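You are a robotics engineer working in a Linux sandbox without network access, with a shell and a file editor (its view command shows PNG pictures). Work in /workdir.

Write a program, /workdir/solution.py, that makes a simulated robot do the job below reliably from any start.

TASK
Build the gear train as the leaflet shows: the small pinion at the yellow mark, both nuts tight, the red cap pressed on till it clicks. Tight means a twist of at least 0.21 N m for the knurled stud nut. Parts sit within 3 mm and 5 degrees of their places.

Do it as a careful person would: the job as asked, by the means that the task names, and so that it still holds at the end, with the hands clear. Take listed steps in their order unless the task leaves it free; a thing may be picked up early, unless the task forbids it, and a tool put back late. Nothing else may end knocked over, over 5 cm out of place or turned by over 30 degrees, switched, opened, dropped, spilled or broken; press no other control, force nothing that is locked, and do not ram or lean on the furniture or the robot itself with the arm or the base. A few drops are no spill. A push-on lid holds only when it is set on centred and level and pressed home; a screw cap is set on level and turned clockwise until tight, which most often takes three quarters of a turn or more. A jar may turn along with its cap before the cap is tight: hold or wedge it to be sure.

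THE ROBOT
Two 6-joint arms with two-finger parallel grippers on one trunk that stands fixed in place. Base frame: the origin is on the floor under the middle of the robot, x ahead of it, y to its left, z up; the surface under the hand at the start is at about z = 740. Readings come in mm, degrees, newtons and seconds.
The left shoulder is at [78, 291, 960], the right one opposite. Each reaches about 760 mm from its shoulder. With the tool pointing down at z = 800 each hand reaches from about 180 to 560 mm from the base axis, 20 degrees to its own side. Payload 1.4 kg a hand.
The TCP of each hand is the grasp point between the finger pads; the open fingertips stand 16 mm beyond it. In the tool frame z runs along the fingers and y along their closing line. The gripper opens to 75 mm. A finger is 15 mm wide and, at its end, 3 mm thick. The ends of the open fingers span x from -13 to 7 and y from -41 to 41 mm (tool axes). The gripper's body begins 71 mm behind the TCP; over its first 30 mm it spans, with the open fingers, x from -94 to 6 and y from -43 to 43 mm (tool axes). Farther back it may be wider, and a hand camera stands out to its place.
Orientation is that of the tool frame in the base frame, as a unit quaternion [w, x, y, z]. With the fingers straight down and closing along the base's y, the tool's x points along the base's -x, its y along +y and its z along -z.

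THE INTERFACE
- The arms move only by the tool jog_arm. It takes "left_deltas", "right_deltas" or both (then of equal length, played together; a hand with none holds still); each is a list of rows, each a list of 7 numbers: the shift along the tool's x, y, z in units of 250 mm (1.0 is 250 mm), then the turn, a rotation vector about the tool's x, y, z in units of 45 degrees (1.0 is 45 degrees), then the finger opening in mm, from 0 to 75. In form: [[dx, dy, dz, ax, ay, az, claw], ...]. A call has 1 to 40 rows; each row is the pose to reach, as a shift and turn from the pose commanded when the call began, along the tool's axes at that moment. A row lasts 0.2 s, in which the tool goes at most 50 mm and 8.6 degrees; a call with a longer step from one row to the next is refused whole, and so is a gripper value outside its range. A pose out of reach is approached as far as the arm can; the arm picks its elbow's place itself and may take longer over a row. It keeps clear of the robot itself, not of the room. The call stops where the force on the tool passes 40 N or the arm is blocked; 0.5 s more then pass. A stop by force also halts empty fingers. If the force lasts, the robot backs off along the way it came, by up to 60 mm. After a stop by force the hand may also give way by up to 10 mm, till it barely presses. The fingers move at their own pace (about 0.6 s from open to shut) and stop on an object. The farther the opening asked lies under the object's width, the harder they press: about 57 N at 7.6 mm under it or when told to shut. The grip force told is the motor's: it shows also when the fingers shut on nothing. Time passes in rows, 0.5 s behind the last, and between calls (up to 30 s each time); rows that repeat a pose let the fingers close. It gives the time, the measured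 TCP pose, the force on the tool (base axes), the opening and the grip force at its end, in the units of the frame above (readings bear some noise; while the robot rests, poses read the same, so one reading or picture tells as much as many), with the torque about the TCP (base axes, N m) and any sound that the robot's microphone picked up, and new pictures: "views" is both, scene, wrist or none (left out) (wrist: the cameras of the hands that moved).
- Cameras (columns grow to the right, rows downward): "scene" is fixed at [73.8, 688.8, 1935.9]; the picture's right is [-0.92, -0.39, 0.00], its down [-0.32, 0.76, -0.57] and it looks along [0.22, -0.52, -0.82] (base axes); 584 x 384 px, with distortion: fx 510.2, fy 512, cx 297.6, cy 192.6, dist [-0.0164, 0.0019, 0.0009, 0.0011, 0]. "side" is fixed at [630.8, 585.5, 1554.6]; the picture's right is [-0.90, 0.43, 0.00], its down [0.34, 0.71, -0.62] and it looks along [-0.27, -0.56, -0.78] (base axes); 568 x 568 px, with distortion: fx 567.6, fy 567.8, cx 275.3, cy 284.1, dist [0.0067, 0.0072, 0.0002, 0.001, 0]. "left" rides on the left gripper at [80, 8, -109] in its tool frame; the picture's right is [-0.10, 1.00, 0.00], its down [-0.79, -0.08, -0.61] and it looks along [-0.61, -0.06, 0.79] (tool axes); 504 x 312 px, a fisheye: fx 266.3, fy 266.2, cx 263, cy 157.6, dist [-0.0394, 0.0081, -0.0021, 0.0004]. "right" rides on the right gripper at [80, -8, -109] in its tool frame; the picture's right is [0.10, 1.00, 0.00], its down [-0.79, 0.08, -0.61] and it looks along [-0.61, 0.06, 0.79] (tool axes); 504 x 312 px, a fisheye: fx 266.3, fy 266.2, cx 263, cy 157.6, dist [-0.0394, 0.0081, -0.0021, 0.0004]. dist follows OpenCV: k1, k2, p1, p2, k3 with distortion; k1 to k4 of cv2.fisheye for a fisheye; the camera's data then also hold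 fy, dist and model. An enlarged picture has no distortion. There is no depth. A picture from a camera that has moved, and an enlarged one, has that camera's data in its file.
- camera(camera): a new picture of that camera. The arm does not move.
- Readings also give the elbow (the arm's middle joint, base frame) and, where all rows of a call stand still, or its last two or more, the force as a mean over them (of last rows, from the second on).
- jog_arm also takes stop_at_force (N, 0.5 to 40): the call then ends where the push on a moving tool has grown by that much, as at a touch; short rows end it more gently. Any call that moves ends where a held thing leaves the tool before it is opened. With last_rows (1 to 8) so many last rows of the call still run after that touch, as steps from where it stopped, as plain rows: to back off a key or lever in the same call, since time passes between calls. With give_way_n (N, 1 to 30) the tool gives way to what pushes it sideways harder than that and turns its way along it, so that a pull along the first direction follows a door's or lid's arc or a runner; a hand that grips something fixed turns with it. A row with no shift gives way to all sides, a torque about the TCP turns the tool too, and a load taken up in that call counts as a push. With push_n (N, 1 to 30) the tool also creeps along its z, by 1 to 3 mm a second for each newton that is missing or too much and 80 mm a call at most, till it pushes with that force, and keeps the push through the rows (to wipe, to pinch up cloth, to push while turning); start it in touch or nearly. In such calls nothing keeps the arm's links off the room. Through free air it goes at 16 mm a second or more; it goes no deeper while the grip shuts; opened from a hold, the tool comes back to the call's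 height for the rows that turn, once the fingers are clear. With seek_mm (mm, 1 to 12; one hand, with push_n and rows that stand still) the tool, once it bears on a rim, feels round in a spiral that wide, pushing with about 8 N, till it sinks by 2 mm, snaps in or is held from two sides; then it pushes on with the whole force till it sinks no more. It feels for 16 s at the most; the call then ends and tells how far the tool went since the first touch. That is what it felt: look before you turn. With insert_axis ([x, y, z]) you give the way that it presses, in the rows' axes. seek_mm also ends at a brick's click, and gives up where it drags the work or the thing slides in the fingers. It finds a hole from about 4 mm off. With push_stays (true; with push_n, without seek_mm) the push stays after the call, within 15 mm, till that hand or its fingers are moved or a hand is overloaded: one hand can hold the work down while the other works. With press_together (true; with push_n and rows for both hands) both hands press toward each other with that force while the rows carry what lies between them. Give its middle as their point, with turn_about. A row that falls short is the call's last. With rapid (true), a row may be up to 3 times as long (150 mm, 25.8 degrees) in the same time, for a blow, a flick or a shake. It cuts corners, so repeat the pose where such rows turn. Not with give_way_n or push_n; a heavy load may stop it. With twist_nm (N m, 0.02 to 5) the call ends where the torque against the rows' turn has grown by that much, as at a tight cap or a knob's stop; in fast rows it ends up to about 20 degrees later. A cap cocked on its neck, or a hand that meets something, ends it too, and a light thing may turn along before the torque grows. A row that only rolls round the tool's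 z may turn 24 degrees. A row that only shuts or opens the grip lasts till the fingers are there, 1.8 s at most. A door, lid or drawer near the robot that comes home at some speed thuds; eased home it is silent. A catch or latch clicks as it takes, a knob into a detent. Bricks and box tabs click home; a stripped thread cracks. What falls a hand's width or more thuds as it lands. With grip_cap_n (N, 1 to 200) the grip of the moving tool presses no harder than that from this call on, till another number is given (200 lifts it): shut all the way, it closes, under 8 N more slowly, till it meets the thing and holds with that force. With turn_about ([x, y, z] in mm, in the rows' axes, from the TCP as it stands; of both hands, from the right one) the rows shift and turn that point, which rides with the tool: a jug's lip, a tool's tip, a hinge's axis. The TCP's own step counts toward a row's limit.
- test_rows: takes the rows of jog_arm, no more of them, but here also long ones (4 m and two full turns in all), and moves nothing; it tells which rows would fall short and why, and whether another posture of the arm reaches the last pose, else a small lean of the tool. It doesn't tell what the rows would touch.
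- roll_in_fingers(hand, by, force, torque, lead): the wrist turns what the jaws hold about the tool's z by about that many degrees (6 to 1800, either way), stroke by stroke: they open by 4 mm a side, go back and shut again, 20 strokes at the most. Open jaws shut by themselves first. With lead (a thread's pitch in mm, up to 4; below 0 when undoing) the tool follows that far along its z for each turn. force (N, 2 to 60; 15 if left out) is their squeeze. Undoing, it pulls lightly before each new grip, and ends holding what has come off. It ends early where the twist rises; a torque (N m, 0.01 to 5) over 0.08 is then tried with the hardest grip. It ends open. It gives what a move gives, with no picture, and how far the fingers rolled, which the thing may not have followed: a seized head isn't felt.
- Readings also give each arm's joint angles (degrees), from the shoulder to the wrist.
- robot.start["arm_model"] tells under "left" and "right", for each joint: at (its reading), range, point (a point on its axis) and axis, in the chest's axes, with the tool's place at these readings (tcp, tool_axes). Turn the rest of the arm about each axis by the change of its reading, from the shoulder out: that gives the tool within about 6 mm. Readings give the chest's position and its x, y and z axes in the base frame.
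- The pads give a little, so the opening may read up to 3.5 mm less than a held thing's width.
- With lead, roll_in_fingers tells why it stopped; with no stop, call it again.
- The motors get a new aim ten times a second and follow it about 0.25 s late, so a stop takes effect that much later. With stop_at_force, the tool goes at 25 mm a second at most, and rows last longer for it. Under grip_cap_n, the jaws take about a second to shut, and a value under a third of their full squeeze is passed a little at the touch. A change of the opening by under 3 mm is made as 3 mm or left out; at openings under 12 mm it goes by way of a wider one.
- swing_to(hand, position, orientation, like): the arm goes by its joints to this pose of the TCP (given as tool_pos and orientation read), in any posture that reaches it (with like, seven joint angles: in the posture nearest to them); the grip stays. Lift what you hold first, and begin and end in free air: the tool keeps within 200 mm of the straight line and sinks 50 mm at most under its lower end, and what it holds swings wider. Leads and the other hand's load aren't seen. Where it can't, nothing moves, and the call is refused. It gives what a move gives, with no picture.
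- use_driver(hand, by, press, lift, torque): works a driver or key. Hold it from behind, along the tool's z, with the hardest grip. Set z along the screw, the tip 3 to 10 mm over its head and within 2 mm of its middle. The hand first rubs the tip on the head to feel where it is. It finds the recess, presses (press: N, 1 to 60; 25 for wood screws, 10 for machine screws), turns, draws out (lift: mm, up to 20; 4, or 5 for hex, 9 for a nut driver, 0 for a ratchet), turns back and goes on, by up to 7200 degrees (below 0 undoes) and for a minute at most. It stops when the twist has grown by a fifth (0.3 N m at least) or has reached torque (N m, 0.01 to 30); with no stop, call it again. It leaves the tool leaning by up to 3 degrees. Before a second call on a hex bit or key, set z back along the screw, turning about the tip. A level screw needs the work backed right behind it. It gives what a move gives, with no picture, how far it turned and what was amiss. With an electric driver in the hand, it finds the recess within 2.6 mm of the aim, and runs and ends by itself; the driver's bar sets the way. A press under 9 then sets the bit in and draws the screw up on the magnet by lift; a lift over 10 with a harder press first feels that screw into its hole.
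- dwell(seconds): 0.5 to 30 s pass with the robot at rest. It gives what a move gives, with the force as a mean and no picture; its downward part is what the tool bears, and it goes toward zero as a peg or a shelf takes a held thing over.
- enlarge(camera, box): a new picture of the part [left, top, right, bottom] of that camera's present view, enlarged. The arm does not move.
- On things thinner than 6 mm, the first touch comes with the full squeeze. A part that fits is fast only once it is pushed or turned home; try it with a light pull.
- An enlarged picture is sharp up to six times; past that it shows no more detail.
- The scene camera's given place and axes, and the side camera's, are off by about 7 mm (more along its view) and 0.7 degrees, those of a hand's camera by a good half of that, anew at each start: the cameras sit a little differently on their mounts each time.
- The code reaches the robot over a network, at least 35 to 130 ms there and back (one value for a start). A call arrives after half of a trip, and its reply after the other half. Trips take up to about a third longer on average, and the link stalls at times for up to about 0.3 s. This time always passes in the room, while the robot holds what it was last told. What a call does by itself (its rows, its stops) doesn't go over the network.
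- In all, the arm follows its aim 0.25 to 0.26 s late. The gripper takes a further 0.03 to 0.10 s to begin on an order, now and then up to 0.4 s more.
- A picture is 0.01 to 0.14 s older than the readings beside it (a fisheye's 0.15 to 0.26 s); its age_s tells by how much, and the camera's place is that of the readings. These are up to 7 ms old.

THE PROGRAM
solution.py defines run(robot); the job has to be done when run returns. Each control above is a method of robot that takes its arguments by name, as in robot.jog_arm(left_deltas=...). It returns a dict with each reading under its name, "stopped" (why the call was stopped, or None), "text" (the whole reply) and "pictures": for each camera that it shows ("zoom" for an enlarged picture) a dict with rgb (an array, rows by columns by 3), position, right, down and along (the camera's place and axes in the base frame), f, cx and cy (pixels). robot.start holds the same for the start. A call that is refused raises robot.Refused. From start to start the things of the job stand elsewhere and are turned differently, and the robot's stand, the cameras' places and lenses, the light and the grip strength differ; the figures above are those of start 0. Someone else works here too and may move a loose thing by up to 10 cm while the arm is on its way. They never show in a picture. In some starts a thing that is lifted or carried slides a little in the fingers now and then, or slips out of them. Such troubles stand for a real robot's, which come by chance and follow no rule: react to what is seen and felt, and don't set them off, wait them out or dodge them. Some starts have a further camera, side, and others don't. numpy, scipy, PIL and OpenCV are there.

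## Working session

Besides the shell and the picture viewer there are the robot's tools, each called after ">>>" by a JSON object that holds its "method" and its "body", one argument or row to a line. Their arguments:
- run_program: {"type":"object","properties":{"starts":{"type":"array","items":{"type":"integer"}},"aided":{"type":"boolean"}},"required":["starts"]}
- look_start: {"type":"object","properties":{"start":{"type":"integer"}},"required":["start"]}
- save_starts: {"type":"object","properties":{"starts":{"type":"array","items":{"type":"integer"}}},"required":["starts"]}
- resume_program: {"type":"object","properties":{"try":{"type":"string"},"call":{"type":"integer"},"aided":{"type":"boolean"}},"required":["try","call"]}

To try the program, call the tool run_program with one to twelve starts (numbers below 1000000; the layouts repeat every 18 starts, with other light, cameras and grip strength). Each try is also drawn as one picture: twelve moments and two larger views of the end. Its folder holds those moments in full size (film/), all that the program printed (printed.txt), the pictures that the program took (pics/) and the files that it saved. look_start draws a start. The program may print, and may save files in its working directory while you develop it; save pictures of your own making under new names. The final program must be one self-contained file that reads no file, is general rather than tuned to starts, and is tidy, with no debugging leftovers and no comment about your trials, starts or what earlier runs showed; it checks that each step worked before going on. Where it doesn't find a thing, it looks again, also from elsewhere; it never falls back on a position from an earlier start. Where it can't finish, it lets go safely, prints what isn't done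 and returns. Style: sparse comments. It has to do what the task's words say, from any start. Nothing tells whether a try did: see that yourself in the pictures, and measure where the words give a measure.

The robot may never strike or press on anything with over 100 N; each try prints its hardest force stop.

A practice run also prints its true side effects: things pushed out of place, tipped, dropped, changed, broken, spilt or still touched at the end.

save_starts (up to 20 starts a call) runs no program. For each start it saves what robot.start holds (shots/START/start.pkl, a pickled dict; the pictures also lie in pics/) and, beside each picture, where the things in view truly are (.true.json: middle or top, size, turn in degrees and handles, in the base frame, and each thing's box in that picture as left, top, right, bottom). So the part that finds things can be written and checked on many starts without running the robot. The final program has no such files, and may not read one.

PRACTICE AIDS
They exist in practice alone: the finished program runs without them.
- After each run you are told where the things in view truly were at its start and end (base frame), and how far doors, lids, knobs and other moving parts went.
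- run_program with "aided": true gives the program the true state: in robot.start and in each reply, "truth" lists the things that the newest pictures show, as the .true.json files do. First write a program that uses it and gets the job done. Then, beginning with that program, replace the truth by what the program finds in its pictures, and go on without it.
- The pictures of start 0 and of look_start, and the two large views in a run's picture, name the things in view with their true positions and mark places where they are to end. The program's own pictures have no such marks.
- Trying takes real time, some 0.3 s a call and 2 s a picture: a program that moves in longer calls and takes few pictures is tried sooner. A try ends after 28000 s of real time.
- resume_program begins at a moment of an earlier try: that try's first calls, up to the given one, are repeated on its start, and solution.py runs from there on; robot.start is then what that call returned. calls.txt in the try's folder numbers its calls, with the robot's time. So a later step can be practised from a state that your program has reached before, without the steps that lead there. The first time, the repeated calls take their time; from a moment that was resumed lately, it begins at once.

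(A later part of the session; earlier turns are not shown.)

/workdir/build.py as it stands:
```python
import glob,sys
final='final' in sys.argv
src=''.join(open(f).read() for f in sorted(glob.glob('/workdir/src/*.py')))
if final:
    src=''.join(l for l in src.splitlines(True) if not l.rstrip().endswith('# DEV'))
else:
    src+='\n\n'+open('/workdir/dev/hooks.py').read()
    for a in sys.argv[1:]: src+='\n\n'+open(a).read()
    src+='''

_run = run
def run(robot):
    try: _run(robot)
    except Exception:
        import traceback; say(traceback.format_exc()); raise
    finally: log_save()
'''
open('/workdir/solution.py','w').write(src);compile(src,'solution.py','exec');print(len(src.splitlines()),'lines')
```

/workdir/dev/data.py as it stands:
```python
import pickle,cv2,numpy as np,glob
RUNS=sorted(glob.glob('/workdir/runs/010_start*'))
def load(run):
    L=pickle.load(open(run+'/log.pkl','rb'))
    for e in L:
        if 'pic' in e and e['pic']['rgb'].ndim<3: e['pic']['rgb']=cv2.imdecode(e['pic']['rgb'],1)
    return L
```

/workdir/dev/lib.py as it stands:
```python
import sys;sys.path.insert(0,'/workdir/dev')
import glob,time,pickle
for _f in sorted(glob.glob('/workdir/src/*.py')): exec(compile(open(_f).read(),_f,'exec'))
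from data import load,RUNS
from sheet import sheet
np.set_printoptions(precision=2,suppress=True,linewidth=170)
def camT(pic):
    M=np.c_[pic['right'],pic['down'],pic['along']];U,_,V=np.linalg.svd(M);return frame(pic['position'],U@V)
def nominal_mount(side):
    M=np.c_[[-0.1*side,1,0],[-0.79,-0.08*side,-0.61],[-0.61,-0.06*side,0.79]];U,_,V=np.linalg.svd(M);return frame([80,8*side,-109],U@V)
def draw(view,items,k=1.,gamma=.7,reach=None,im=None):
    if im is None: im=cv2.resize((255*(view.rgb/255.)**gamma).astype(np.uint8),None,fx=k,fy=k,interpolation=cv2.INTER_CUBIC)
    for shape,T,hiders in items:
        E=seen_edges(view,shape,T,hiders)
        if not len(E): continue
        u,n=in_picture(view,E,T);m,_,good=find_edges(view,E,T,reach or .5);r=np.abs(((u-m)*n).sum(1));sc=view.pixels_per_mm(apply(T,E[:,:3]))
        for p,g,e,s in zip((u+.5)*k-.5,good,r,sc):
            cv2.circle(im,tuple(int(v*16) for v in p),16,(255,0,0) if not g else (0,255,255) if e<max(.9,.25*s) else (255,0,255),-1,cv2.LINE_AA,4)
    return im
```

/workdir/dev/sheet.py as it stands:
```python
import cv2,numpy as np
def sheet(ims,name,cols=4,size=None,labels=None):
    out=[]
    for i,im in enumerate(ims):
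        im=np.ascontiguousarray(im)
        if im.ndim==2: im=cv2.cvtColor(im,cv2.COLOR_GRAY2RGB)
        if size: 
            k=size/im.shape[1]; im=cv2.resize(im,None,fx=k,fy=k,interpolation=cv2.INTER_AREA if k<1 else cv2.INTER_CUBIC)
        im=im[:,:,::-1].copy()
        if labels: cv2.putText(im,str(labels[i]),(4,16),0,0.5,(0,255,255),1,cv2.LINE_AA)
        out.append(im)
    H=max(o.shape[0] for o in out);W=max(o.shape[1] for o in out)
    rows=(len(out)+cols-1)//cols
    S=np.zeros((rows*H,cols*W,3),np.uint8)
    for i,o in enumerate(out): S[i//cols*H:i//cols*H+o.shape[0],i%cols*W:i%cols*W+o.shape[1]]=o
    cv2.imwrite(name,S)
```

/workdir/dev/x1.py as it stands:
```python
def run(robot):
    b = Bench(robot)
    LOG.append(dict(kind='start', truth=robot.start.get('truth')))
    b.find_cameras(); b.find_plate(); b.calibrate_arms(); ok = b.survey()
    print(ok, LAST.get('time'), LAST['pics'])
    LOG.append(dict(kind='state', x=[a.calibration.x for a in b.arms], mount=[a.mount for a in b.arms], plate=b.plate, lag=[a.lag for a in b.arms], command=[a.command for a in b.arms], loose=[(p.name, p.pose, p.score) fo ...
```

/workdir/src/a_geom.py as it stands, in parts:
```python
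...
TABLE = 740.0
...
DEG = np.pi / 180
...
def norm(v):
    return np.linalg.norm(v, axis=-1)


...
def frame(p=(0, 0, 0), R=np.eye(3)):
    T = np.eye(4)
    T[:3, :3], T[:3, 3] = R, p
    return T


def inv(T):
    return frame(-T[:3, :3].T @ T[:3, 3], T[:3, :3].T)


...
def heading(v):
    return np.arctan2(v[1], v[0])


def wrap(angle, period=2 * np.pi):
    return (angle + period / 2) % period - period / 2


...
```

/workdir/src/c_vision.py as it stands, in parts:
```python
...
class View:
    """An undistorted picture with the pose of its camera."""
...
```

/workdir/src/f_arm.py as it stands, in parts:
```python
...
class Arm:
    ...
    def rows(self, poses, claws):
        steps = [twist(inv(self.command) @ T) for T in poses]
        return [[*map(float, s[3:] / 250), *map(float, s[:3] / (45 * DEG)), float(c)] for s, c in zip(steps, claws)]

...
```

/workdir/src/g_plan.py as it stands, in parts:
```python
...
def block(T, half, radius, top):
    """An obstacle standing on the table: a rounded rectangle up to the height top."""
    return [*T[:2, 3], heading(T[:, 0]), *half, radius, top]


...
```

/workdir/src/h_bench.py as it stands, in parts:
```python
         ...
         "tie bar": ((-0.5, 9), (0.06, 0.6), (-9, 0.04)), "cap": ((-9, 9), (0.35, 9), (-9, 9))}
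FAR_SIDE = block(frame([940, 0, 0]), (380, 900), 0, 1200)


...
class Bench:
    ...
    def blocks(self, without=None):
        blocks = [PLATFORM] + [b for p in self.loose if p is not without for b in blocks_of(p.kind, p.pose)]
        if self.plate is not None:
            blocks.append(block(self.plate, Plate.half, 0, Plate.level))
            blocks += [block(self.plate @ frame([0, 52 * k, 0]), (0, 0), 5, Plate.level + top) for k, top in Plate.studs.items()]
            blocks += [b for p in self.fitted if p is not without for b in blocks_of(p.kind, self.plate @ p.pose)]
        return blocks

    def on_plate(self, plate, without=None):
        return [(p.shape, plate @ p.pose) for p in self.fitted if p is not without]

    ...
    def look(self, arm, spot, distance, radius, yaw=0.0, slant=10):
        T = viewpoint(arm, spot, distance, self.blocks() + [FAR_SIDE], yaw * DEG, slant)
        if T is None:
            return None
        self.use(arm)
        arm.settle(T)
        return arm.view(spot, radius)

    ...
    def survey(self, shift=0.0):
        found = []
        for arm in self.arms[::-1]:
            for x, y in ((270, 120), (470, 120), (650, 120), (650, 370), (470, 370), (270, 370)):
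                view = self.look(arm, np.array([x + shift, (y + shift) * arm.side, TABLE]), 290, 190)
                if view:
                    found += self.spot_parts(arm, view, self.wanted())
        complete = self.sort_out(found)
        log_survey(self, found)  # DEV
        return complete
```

View /workdir/pics/a.png

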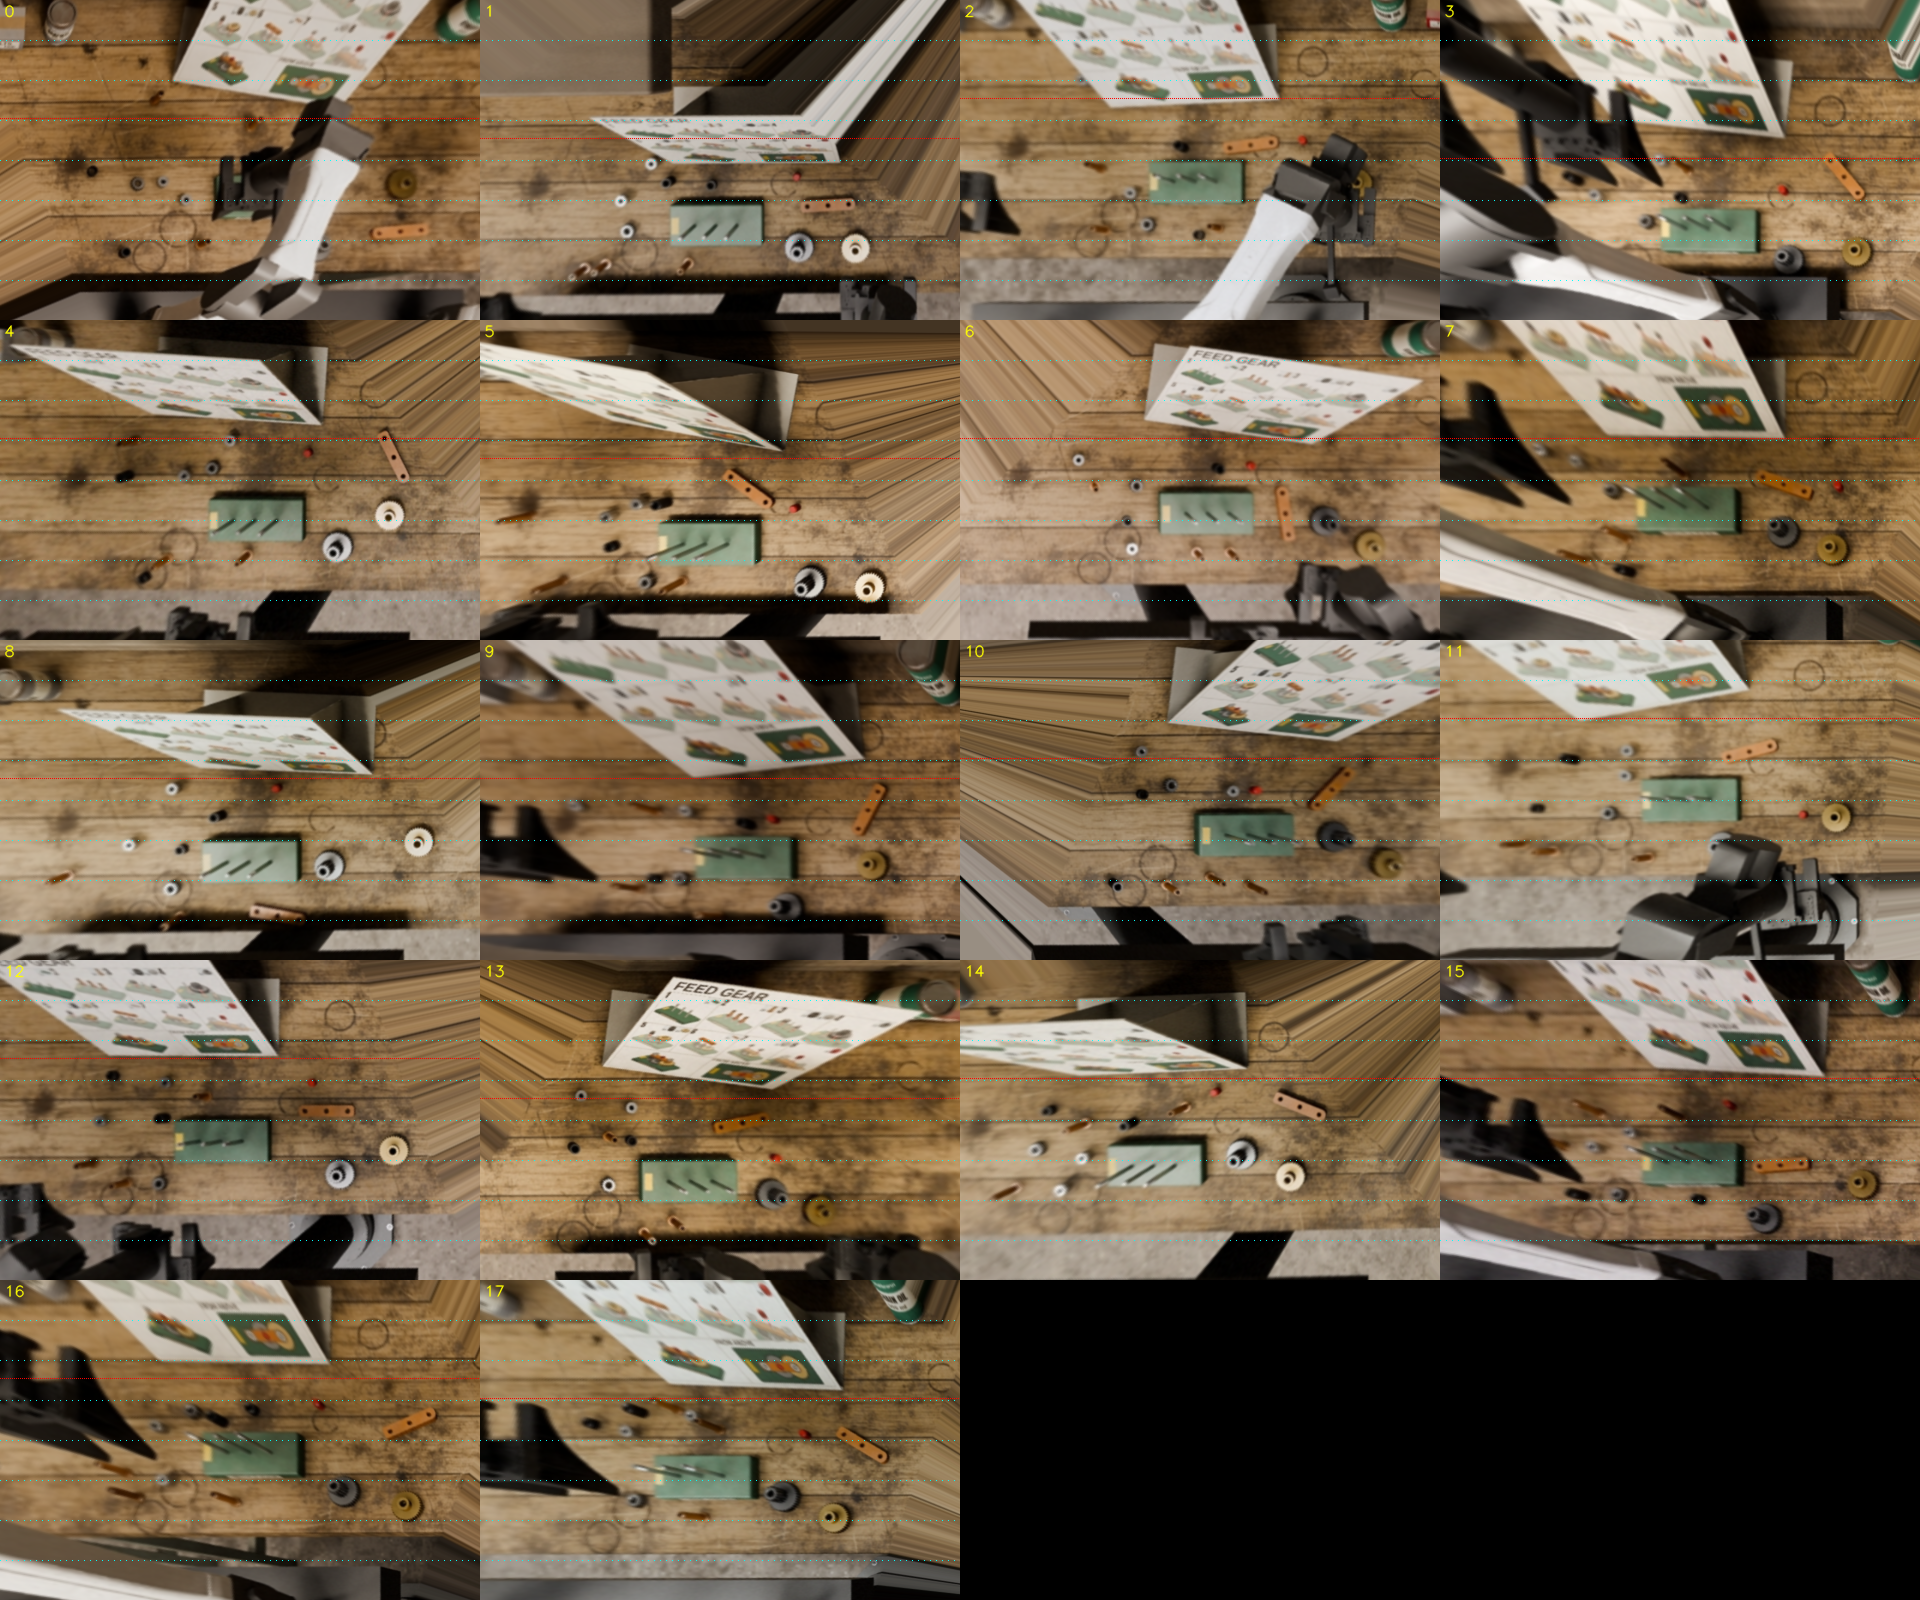

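```bash
cd /workdir && python - <<'E'
s=open('src/h_bench.py').read()
s=s.replace('''FAR_SIDE = block(frame([940, 0, 0]), (380, 900), 0, 1200)
''','')
s=s.replace('''    def on_plate(self''','''    def leaflet(self):
        """The room behind the plate in which the leaflet's slanting stand may be, as steps."""
        front = (330 if self.plate is None else self.plate[0, 3]) + 150
        return [block(frame([front + d + 200, 0, 0]), (200, 450), 0, TABLE + 1.45 * (d + 40)) for d in range(0, 240, 40)]

    def on_plate(self''')
s=s.replace("self.blocks() + [FAR_SIDE]","self.blocks() + self.leaflet()")
s=s.replace('''        for arm in self.arms[::-1]:
            for x, y in ((270, 120), (470, 120), (650, 120), (650, 370), (470, 370), (270, 370)):
                view''','''        rows = np.linspace(260, self.plate[0, 3] + 170, 3)
        for arm in self.arms[::-1]:
            for x, y in [(x, 120) for x in rows] + [(x, 370) for x in rows[::-1]]:
                view''')
open('src/h_bench.py','w').write(s)
E
python build.py dev/x1.py
```

```text
1089 lines
```

>>> {"method": "run_program", "body": {
  "starts": [18,19,20,21,22,23,26,29],
  "aided": true
}}

```text
start 18: the program ran to its end; ended at 132 s after 51 calls; force stops 0; side effects: none; picture: runs/012_start18/film.png
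truly, at the start (base frame, mm): bronze gear bush middle [651.0, 208.0, 761.0], turned -5.0 degrees; bronze gear bush middle [290.0, 99.0, 761.0], turned 170.0 degrees; bronze gear bush middle [586.0, -30.0, 761.0], turned -147.0 degrees; small pinion middle [442.0, 255.0, 746.0], turned 151.0 degrees; short spacer middle [475.0, 367.0, 746.0], turned 38.0 degrees; long spacer middle [269.0, 290.0, 752.0], turned -169.0 degrees; double gear middle [280.0, -184.0, 758.0], turned -4.0 degrees; brass gear middle [434.0, -398.0, 752.0], turned -122.0 degrees; orange tie bar middle [317.0, -391.0, 745.0], turned 94.0 degrees; knurled stud nut middle [444.0, 195.0, 749.0], turned -113.0 degrees; knurled stud nut middle [398.0, 139.0, 749.0], turned 160.0 degrees; red dust cap middle [503.0, -255.0, 748.0], turned -89.0 degrees; green gear quadrant middle [405.0, -50.0, 784.0], turned -90.0 degrees
truly, at the end (base frame, mm): bronze gear bush middle [651.0, 208.0, 761.0], turned -5.0 degrees; bronze gear bush middle [290.0, 99.0, 761.0], turned 170.0 degrees; bronze gear bush middle [586.0, -30.0, 761.0], turned -147.0 degrees; small pinion middle [442.0, 255.0, 746.0], turned 151.0 degrees; short spacer middle [475.0, 367.0, 746.0], turned 38.0 degrees; long spacer middle [269.0, 290.0, 752.0], turned -169.0 degrees; double gear middle [280.0, -184.0, 758.0], turned -4.0 degrees; brass gear middle [434.0, -398.0, 752.0], turned -122.0 degrees; orange tie bar middle [317.0, -391.0, 745.0], turned 94.0 degrees; knurled stud nut middle [444.0, 195.0, 749.0], turned -113.0 degrees; knurled stud nut middle [398.0, 139.0, 749.0], turned 160.0 degrees; red dust cap middle [503.0, -255.0, 748.0], turned -89.0 degrees; green gear quadrant middle [405.0, -50.0, 784.0], turned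 -90.0 degrees
True 131.8 24

start 19: the program ran to its end; ended at 127 s after 51 calls; force stops 0; side effects: none; picture: runs/012_start19/film.png
truly, at the start (base frame, mm): bronze gear bush middle [243.0, 338.0, 761.0], turned -56.0 degrees; bronze gear bush middle [254.0, 77.0, 761.0], turned -40.0 degrees; bronze gear bush middle [253.0, 285.0, 761.0], turned 18.0 degrees; small pinion middle [338.0, 226.0, 746.0], turned 132.0 degrees; short spacer middle [450.0, 16.0, 746.0], turned -11.0 degrees; long spacer middle [461.0, 121.0, 752.0], turned 171.0 degrees; double gear middle [294.0, -203.0, 758.0], turned -141.0 degrees; brass gear middle [291.0, -344.0, 752.0], turned -7.0 degrees; orange tie bar middle [398.0, -276.0, 745.0], turned -87.0 degrees; knurled stud nut middle [507.0, 161.0, 749.0], turned -91.0 degrees; knurled stud nut middle [416.0, 237.0, 749.0], turned 2.0 degrees; red dust cap middle [471.0, -198.0, 748.0], turned -13.0 degrees; green gear quadrant middle [355.0, 0.0, 784.0], turned -90.0 degrees
truly, at the end (base frame, mm): bronze gear bush middle [243.0, 338.0, 761.0], turned -56.0 degrees; bronze gear bush middle [254.0, 77.0, 761.0], turned -40.0 degrees; bronze gear bush middle [253.0, 285.0, 761.0], turned 18.0 degrees; small pinion middle [338.0, 226.0, 746.0], turned 132.0 degrees; short spacer middle [450.0, 16.0, 746.0], turned -11.0 degrees; long spacer middle [461.0, 121.0, 752.0], turned 171.0 degrees; double gear middle [294.0, -203.0, 758.0], turned -141.0 degrees; brass gear middle [291.0, -344.0, 752.0], turned -7.0 degrees; orange tie bar middle [398.0, -276.0, 745.0], turned -87.0 degrees; knurled stud nut middle [507.0, 161.0, 749.0], turned -91.0 degrees; knurled stud nut middle [416.0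, 237.0, 749.0], turned 2.0 degrees; red dust cap middle [471.0, -198.0, 748.0], turned -13.0 degrees; green gear quadrant middle [355.0, 0.0, 784.0], turned -90.0 degrees; leaflet middle [600.0, -97.0, 873.0], turned -90.0 degrees
True 127.0 24

start 20: the program ran to its end; ended at 131 s after 51 calls; force stops 0; side effects: none; picture: runs/012_start20/film.png
truly, at the start (base frame, mm): bronze gear bush middle [494.0, 247.0, 761.0], turned -113.0 degrees; bronze gear bush middle [343.0, -48.0, 761.0], turned -175.0 degrees; bronze gear bush middle [339.0, 235.0, 761.0], turned 116.0 degrees; small pinion middle [352.0, 126.0, 746.0], turned 57.0 degrees; short spacer middle [325.0, -1.0, 746.0], turned 36.0 degrees; long spacer middle [545.0, 40.0, 752.0], turned -24.0 degrees; double gear middle [418.0, -194.0, 758.0], turned -146.0 degrees; brass gear middle [453.0, -397.0, 752.0], turned 41.0 degrees; orange tie bar middle [550.0, -131.0, 745.0], turned -82.0 degrees; knurled stud nut middle [429.0, 162.0, 749.0], turned -55.0 degrees; knurled stud nut middle [711.0, 283.0, 749.0], turned -127.0 degrees; red dust cap middle [562.0, -260.0, 748.0], turned -75.0 degrees; green gear quadrant middle [455.0, 0.0, 784.0], turned -90.0 degrees
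truly, at the end (base frame, mm): bronze gear bush middle [494.0, 247.0, 761.0], turned -113.0 degrees; bronze gear bush middle [343.0, -48.0, 761.0], turned -175.0 degrees; bronze gear bush middle [339.0, 235.0, 761.0], turned 116.0 degrees; small pinion middle [352.0, 126.0, 746.0], turned 57.0 degrees; short spacer middle [325.0, -1.0, 746.0], turned 36.0 degrees; long spacer middle [545.0, 40.0, 752.0], turned -24.0 degrees; double gear middle [418.0, -194.0, 758.0], turned -146.0 degrees; brass gear middle [453.0, -397.0, 752.0], turned 41.0 degrees; orange tie bar middle [550.0, -131.0, 745.0], turned -82.0 degrees; knurled stud nut middle [429.0, 162.0, 749.0], turned -55.0 degrees; knurled stud nut middle [711.0, 283.0, 749.0], turned -127.0 degrees; red dust cap middle [562.0, -260.0, 748.0], turned -75.0 degrees; green gear quadrant middle [455.0, 0.0, 784.0], turned -90.0 degrees
True 131.1 24

start 21: the program ran to its end; ended at 127 s after 51 calls; force stops 0; side effects: none; picture: runs/012_start21/film.png
truly, at the start (base frame, mm): bronze gear bush middle [461.0, -35.0, 761.0], turned -62.0 degrees; bronze gear bush middle [191.0, -104.0, 761.0], turned 16.0 degrees; bronze gear bush middle [287.0, 239.0, 761.0], turned 84.0 degrees; small pinion middle [329.0, 61.0, 746.0], turned 67.0 degrees; short spacer middle [388.0, -21.0, 746.0], turned -89.0 degrees; long spacer middle [430.0, 233.0, 752.0], turned 33.0 degrees; double gear middle [237.0, -287.0, 758.0], turned -177.0 degrees; brass gear middle [259.0, -453.0, 752.0], turned -117.0 degrees; orange tie bar middle [445.0, -422.0, 745.0], turned -139.0 degrees; knurled stud nut middle [388.0, 177.0, 749.0], turned -135.0 degrees; knurled stud nut middle [476.0, 20.0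, 749.0], turned -107.0 degrees; red dust cap middle [409.0, -273.0, 748.0], turned 81.0 degrees; green gear quadrant middle [305.0, -100.0, 784.0], turned -90.0 degrees; leaflet middle [657.0, -73.0, 873.0], turned -95.0 degrees
truly, at the end (base frame, mm): bronze gear bush middle [461.0, -35.0, 761.0], turned -62.0 degrees; bronze gear bush middle [191.0, -104.0, 761.0], turned 16.0 degrees; bronze gear bush middle [287.0, 239.0, 761.0], turned 84.0 degrees; small pinion middle [329.0, 61.0, 746.0], turned 67.0 degrees; short spacer middle [388.0, -21.0, 746.0], turned -89.0 degrees; long spacer middle [430.0, 233.0, 752.0], turned 33.0 degrees; double gear middle [237.0, -287.0, 758.0], turned -177.0 degrees; brass gear middle [259.0, -453.0, 752.0], turned -117.0 degrees; orange tie bar middle [445.0, -422.0, 745.0], turned -139.0 degrees; knurled stud nut middle [388.0, 177.0, 749.0], turned -135.0 degrees; knurled stud nut middle [476.0, 20.0, 749.0], turned -107.0 degrees; red dust cap middle [409.0, -273.0, 748.0], turned 81.0 degrees; green gear quadrant middle [305.0, -100.0, 784.0], turned -90.0 degrees
True 127.1 24

start 22: the program ran to its end; ended at 133 s after 51 calls; force stops 0; side effects: none; picture: runs/012_start22/film.png
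truly, at the start (base frame, mm): bronze gear bush middle [594.0, 261.0, 761.0], turned 93.0 degrees; bronze gear bush middle [312.0, -21.0, 761.0], turned -85.0 degrees; bronze gear bush middle [302.0, 179.0, 761.0], turned -141.0 degrees; small pinion middle [528.0, 64.0, 746.0], turned 143.0 degrees; short spacer middle [256.0, 232.0, 746.0], turned 6.0 degrees; long spacer middle [507.0, 276.0, 752.0], turned -58.0 degrees; double gear middle [335.0, -245.0, 758.0], turned -66.0 degrees; brass gear middle [414.0, -373.0, 752.0], turned -173.0 degrees; orange tie bar middle [556.0, -382.0, 745.0], turned -153.0 degrees; knurled stud nut middle [596.0, 17.0, 749.0], turned -129.0 degrees; knurled stud nut middle [511.0, 128.0, 749.0], turned 104.0 degrees; red dust cap middle [566.0, -171.0, 748.0], turned -19.0 degrees; green gear quadrant middle [405.0, -50.0, 784.0], turned -90.0 degrees
truly, at the end (base frame, mm): bronze gear bush middle [594.0, 261.0, 761.0], turned 93.0 degrees; bronze gear bush middle [312.0, -21.0, 761.0], turned -85.0 degrees; bronze gear bush middle [302.0, 179.0, 761.0], turned -141.0 degrees; small pinion middle [528.0, 64.0, 746.0], turned 143.0 degrees; short spacer middle [256.0, 232.0, 746.0], turned 6.0 degrees; long spacer middle [507.0, 276.0, 752.0], turned -58.0 degrees; double gear middle [335.0, -245.0, 758.0], turned -66.0 degrees; brass gear middle [414.0, -373.0, 752.0], turned -173.0 degrees; orange tie bar middle [556.0, -382.0, 745.0], turned -153.0 degrees; knurled stud nut middle [596.0, 17.0, 749.0], turned -129.0 degrees; knurled stud nut middle [511.0, 128.0, 749.0], turned 104.0 degrees; red dust cap middle [566.0, -171.0, 748.0], turned -19.0 degrees; green gear quadrant middle [405.0, -50.0, 784.0], turned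 -90.0 degrees
True 133.2 24

start 23: the program ran to its end; ended at 131 s after 51 calls; force stops 0; side effects: none; picture: runs/012_start23/film.png
truly, at the start (base frame, mm): bronze gear bush middle [256.0, 78.0, 761.0], turned -109.0 degrees; bronze gear bush middle [257.0, 370.0, 761.0], turned 12.0 degrees; bronze gear bush middle [416.0, 450.0, 761.0], turned 21.0 degrees; small pinion middle [257.0, 158.0, 746.0], turned -83.0 degrees; short spacer middle [343.0, 244.0, 746.0], turned 66.0 degrees; long spacer middle [449.0, 116.0, 752.0], turned 9.0 degrees; double gear middle [257.0, -238.0, 758.0], turned 8.0 degrees; brass gear middle [245.0, -384.0, 752.0], turned -88.0 degrees; orange tie bar middle [482.0, -88.0, 745.0], turned -126.0 degrees; knurled stud nut middle [448.0, 172.0, 749.0], turned 112.0 degrees; knurled stud nut middle [418.0, 245.0, 749.0], turned -113.0 degrees; red dust cap middle [436.0, -201.0, 748.0], turned 133.0 degrees; green gear quadrant middle [355.0, 0.0, 784.0], turned -90.0 degrees
truly, at the end (base frame, mm): bronze gear bush middle [256.0, 78.0, 761.0], turned -109.0 degrees; bronze gear bush middle [257.0, 370.0, 761.0], turned 12.0 degrees; bronze gear bush middle [416.0, 450.0, 761.0], turned 21.0 degrees; small pinion middle [257.0, 158.0, 746.0], turned -83.0 degrees; short spacer middle [343.0, 244.0, 746.0], turned 66.0 degrees; long spacer middle [449.0, 116.0, 752.0], turned 9.0 degrees; double gear middle [257.0, -238.0, 758.0], turned 8.0 degrees; brass gear middle [245.0, -384.0, 752.0], turned -88.0 degrees; orange tie bar middle [482.0, -88.0, 745.0], turned -126.0 degrees; knurled stud nut middle [448.0, 172.0, 749.0], turned 112.0 degrees; knurled stud nut middle [418.0, 245.0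, 749.0], turned -113.0 degrees; red dust cap middle [436.0, -201.0, 748.0], turned 133.0 degrees; green gear quadrant middle [355.0, 0.0, 784.0], turned -90.0 degrees
True 131.2 24

start 26: the program ran to its end; ended at 131 s after 51 calls; force stops 0; side effects: none; picture: runs/012_start26/film.png
truly, at the start (base frame, mm): bronze gear bush middle [319.0, 402.0, 761.0], turned 88.0 degrees; bronze gear bush middle [214.0, 131.0, 761.0], turned 35.0 degrees; bronze gear bush middle [674.0, 126.0, 761.0], turned 169.0 degrees; small pinion middle [286.0, 147.0, 746.0], turned -53.0 degrees; short spacer middle [380.0, 125.0, 746.0], turned -87.0 degrees; long spacer middle [463.0, 32.0, 752.0], turned 82.0 degrees; double gear middle [338.0, -235.0, 758.0], turned 72.0 degrees; brass gear middle [395.0, -455.0, 752.0], turned 72.0 degrees; orange tie bar middle [217.0, -110.0, 745.0], turned -101.0 degrees; knurled stud nut middle [531.0, 137.0, 749.0], turned -11.0 degrees; knurled stud nut middle [397.0, 240.0, 749.0], turned 49.0 degrees; red dust cap middle [530.0, -108.0, 748.0], turned -102.0 degrees; green gear quadrant middle [355.0, -50.0, 784.0], turned -90.0 degrees; leaflet middle [667.0, -134.0, 873.0], turned -92.0 degrees
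truly, at the end (base frame, mm): bronze gear bush middle [319.0, 402.0, 761.0], turned 88.0 degrees; bronze gear bush middle [214.0, 131.0, 761.0], turned 35.0 degrees; bronze gear bush middle [674.0, 126.0, 761.0], turned 169.0 degrees; small pinion middle [286.0, 147.0, 746.0], turned -53.0 degrees; short spacer middle [380.0, 125.0, 746.0], turned -87.0 degrees; long spacer middle [463.0, 32.0, 752.0], turned 82.0 degrees; double gear middle [338.0, -235.0, 758.0], turned 72.0 degrees; brass gear middle [395.0, -455.0, 752.0], turned 72.0 degrees; orange tie bar middle [217.0, -110.0, 745.0], turned -101.0 degrees; knurled stud nut middle [531.0, 137.0, 749.0], turned -11.0 degrees; knurled stud nut middle [397.0, 240.0, 749.0], turned 49.0 degrees; red dust cap middle [530.0, -108.0, 748.0], turned -102.0 degrees; green gear quadrant middle [355.0, -50.0, 784.0], turned -90.0 degrees
True 131.3 24

start 29: the program ran to its end; ended at 133 s after 51 calls; force stops 0; side effects: none; picture: runs/012_start29/film.png
truly, at the start (base frame, mm): bronze gear bush middle [402.0, 371.0, 761.0], turned 69.0 degrees; bronze gear bush middle [365.0, 64.0, 761.0], turned 50.0 degrees; bronze gear bush middle [383.0, 297.0, 761.0], turned -13.0 degrees; small pinion middle [476.0, 156.0, 746.0], turned 83.0 degrees; short spacer middle [489.0, 331.0, 746.0], turned 17.0 degrees; long spacer middle [608.0, 244.0, 752.0], turned 102.0 degrees; double gear middle [391.0, -122.0, 758.0], turned 4.0 degrees; brass gear middle [459.0, -400.0, 752.0], turned -104.0 degrees; orange tie bar middle [624.0, -189.0, 745.0], turned -76.0 degrees; knurled stud nut middle [566.0, 107.0, 749.0], turned -32.0 degrees; knurled stud nut middle [627.0, 102.0, 749.0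], turned -177.0 degrees; red dust cap middle [468.0, -319.0, 748.0], turned -174.0 degrees; green gear quadrant middle [505.0, -50.0, 784.0], turned -90.0 degrees
truly, at the end (base frame, mm): bronze gear bush middle [402.0, 371.0, 761.0], turned 69.0 degrees; bronze gear bush middle [365.0, 64.0, 761.0], turned 50.0 degrees; bronze gear bush middle [383.0, 297.0, 761.0], turned -13.0 degrees; small pinion middle [476.0, 156.0, 746.0], turned 83.0 degrees; short spacer middle [489.0, 331.0, 746.0], turned 17.0 degrees; long spacer middle [608.0, 244.0, 752.0], turned 102.0 degrees; double gear middle [391.0, -122.0, 758.0], turned 4.0 degrees; brass gear middle [459.0, -400.0, 752.0], turned -104.0 degrees; orange tie bar middle [624.0, -189.0, 745.0], turned -76.0 degrees; knurled stud nut middle [566.0, 107.0, 749.0], turned -32.0 degrees; knurled stud nut middle [627.0, 102.0, 749.0], turned -177.0 degrees; red dust cap middle [468.0, -319.0, 748.0], turned -174.0 degrees; green gear quadrant middle [505.0, -50.0, 784.0], turned -90.0 degrees
True 133.0 24
```

```bash
cd /workdir && sed -i 's/TABLE + 1.45 \* (d + 40)) for d in range(0, 240, 40)/TABLE + 2 * (d + 30)) for d in range(0, 150, 30)/' src/h_bench.py && cat runs/012_start20/trace.txt && cat >> dev/lib.py <<'E'
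NAME={'bronze gear bush':'bush','small pinion':'pinion','short spacer':'short spacer','long spacer':'long spacer','double gear':'double gear','brass gear':'brass gear','orange tie bar':'tie bar','knurled stud nut':'nut','red dust cap':'cap'}
def runs(n): return sorted(glob.glob('/workdir/runs/%03d_start*'%n))
def raw(run): return pickle.load(open(run+'/log.pkl','rb'))
def view_of(e):
    p=dict(e['pic'])
    if p['rgb'].ndim<3: p['rgb']=cv2.imdecode(p['rgb'],1)
    return View(p,e['tool']@e['mount'])
E
cat > dev/t21.py <<'E'
from lib import *
for r in runs(int(sys.argv[1])):
    L=raw(r);truth=L[0]['truth'];S=[e for e in L if e['kind']=='survey'][0]
    C=[t['centre'] for t in truth if 'quad' in t['name']][0];G=frame([*C[:2],0])@inv(frame([*S['plate'][:2,3],0],S['plate'][:3,:3]))
    out=[]
    for n,T,s in S['kept']:
        p=(G@T)[:2,3];t=min((t for t in truth if NAME.get(t['name'])==n),key=lambda t:norm(p-t['centre'][:2]))
        out.append('%s %.0f'%(n[:5],norm(p-t['centre'][:2]))+(' y%.0f'%(wrap(heading((G@T)[:,0])-t['yaw']*DEG)/DEG) if n=='tie bar' else ''))
    fp=sorted([(round(float(s),2),n,min(norm((G@T)[:2,3]-t['centre'][:2]) for t in truth).round()) for n,T,s in S['found'] if not any(NAME.get(t['name'])==n and norm((G@T)[:2,3]-t['centre'][:2])<20 for t in truth)])[::-1][:4]
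    print(r[-7:],S['plate'][:2,3]-C[:2],', '.join(out),'min %.2f'%min(s for n,T,s in S['kept']),'\n    ',[(a,b,int(c)) for a,b,c in fp])
E
python dev/t21.py 12; grep -h "plate\|fingers" runs/012_start*/trace.txt | awk '{printf "%s ", substr($4,1,1) $6} END{print ""}'
```

```text
    0 c1 p1 fingers left 0.98 [ 2.49 -1.35 -4.19]
    0 c2 p2 fingers right 0.97 [ 1.32 -4.74  2.55]
   13 c8 p4 plate left 0.78 511 [461.37  -9.05 765.95] [-1.03 -2.17  3.9 ]
   18 c10 p5 plate left 0.74 467 [441.55   2.19 764.36] [0.89 0.91 3.83]
   24 c12 p6 plate left 0.75 514 [446.32  -2.31 761.92] [-0.12 -0.02  0.52]
   29 c14 p7 plate left 0.83 495 [442.33  -0.92 763.16] [-0.05  0.77  0.48]
   32 c16 p8 plate left 0.82 505 [445.81  -2.39 763.59] [-0.14 -0.24 -0.16]
   32 c16 p8 calibrated left 5 [ 0.   -0.19  0.32  2.11  1.4   3.75] [445.04  -1.79] -0.22
   44 c20 p9 plate right 0.82 514 [461.    10.54 768.43] [ 0.44 -2.77  1.87]
   50 c22 p10 plate right 0.89 487 [444.86  -0.43 765.53] [-0.45 -0.22  0.14]
   55 c24 p11 plate right 0.80 496 [443.91  -1.05 761.03] [-0.08  0.41 -0.14]
   59 c26 p12 plate right 0.85 505 [446.78   1.32 762.48] [ 0.16 -0.02  0.29]
   59 c26 p12 calibrated right 4 [-0.73  0.04  0.22  2.26 -1.13  1.11] [446.3    0.83] 0.16
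  131 c51 p24 survey 12 tie bar 541,-131 0.29; brass gear 442,-400 0.27; double gear 409,-194 0.20; pinion 342,126 0.29; bush 333,-48 0.29; long spacer 536,41 0.27; short spacer 317,4 0.25; nut 419,164 0.24; bush 483,249 0.24; cap 549,-264 0.23; nut 699,286 0.23; bush 329,236 0.22;
start18 [-0.77  1.97] tie b 0 y0, brass 1, doubl 2, long  2, short 1, nut 0, pinio 1, nut 1, cap 1, bush 1, bush 3, bush 1 min 0.20 
     [(0.22, 'short spacer', 2), (0.22, 'long spacer', 2), (0.21, 'long spacer', 6), (0.18, 'pinion', 2)]
start19 [ 9.74 -6.67] brass 3, tie b 2 y-0, doubl 3, bush 1, bush 2, long  1, bush 2, short 1, nut 1, pinio 1, cap 1, nut 1 min 0.19 
     [(0.22, 'short spacer', 6), (0.21, 'long spacer', 7), (0.2, 'short spacer', 4), (0.19, 'long spacer', 8)]
start20 [-8.7   0.83] tie b 1 y0, brass 5, doubl 1, pinio 1, bush 2, long  0, short 5, nut 1, bush 3, cap 7, nut 3, bush 0 min 0.20 
     [(0.25, 'tie bar', 49), (0.2, 'short spacer', 8), (0.2, 'long spacer', 4), (0.18, 'pinion', 21)]
start21 [13.21  1.84] brass 4, tie b 4 y-0, doubl 5, long  5, bush 6, short 2, pinio 2, cap 3, nut 2, nut 7, bush 2, bush 1 min 0.21 
     [(0.22, 'short spacer', 10), (0.22, 'short spacer', 7), (0.2, 'short spacer', 15), (0.19, 'long spacer', 8)]
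start22 [-7.49 -1.88] tie b 1 y0, brass 2, doubl 1, short 1, bush 1, long  2, nut 3, nut 1, bush 0, bush 3, cap 1, pinio 1 min 0.22 
     [(0.21, 'short spacer', 9), (0.21, 'long spacer', 3), (0.2, 'long spacer', 8), (0.19, 'pinion', 16)]
start23 [-8.89 -5.36] tie b 2 y0, brass 5, doubl 1, pinio 1, short 2, bush 3, long  1, nut 2, cap 1, nut 2, bush 3, bush 1 min 0.23 
     [(0.21, 'short spacer', 3), (0.21, 'long spacer', 6), (0.2, 'short spacer', 5), (0.2, 'long spacer', 5)]
start26 [4.62 3.74] tie b 2 y-1, brass 1, doubl 2, short 1, long  1, bush 2, pinio 1, nut 1, nut 3, cap 1, bush 5, bush 5 min 0.17 
     [(0.26, 'long spacer', 3), (0.22, 'short spacer', 6), (0.21, 'short spacer', 10), (0.21, 'short spacer', 7)]
start29 [-2.34  0.1 ] tie b 0 y0, doubl 1, brass 2, long  3, short 7, bush 6, bush 1, pinio 1, nut 1, nut 1, cap 2, bush 6 min 0.21 
     [(0.22, 'short spacer', 2), (0.21, 'short spacer', 10), (0.21, 'short spacer', 8), (0.21, 'long spacer', 10)]
f0.98 f1.00 p0.76 p0.82 p0.82 p0.77 p0.75 p0.84 p0.81 p0.72 p0.83 f1.00 f0.94 p0.85 p0.80 p0.81 p0.84 p0.81 p0.60 p0.72 p0.69 p0.62 f0.98 f0.97 p0.78 p0.74 p0.75 p0.83 p0.82 p0.82 p0.89 p0.80 p0.85 f0.99 f0.99 p0.80 p0.85 p0.85 p0.80 p0.80 p0.70 p0.73 p0.73 p0.66 f0.98 f0.99 p0.80 p0.80 p0.83 p0.76 p0.76 p0.78 p0.76 p0.72 p0.80 f0.96 f0.99 p0.80 p0.76 p0.75 p0.81 p0.80 p0.83 p0.84 p0.76 p0.79 f0.98 f0.97 p0.75 p0.77 p0.74 p0.75 p0.78 p0.75 p0.76 p0.76 p0.77 f0.98 f0.94 p0.84 p0.83 p0.78 p0.82 p0.82 p0.78 p0.89 p0.70 p0.83 
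```

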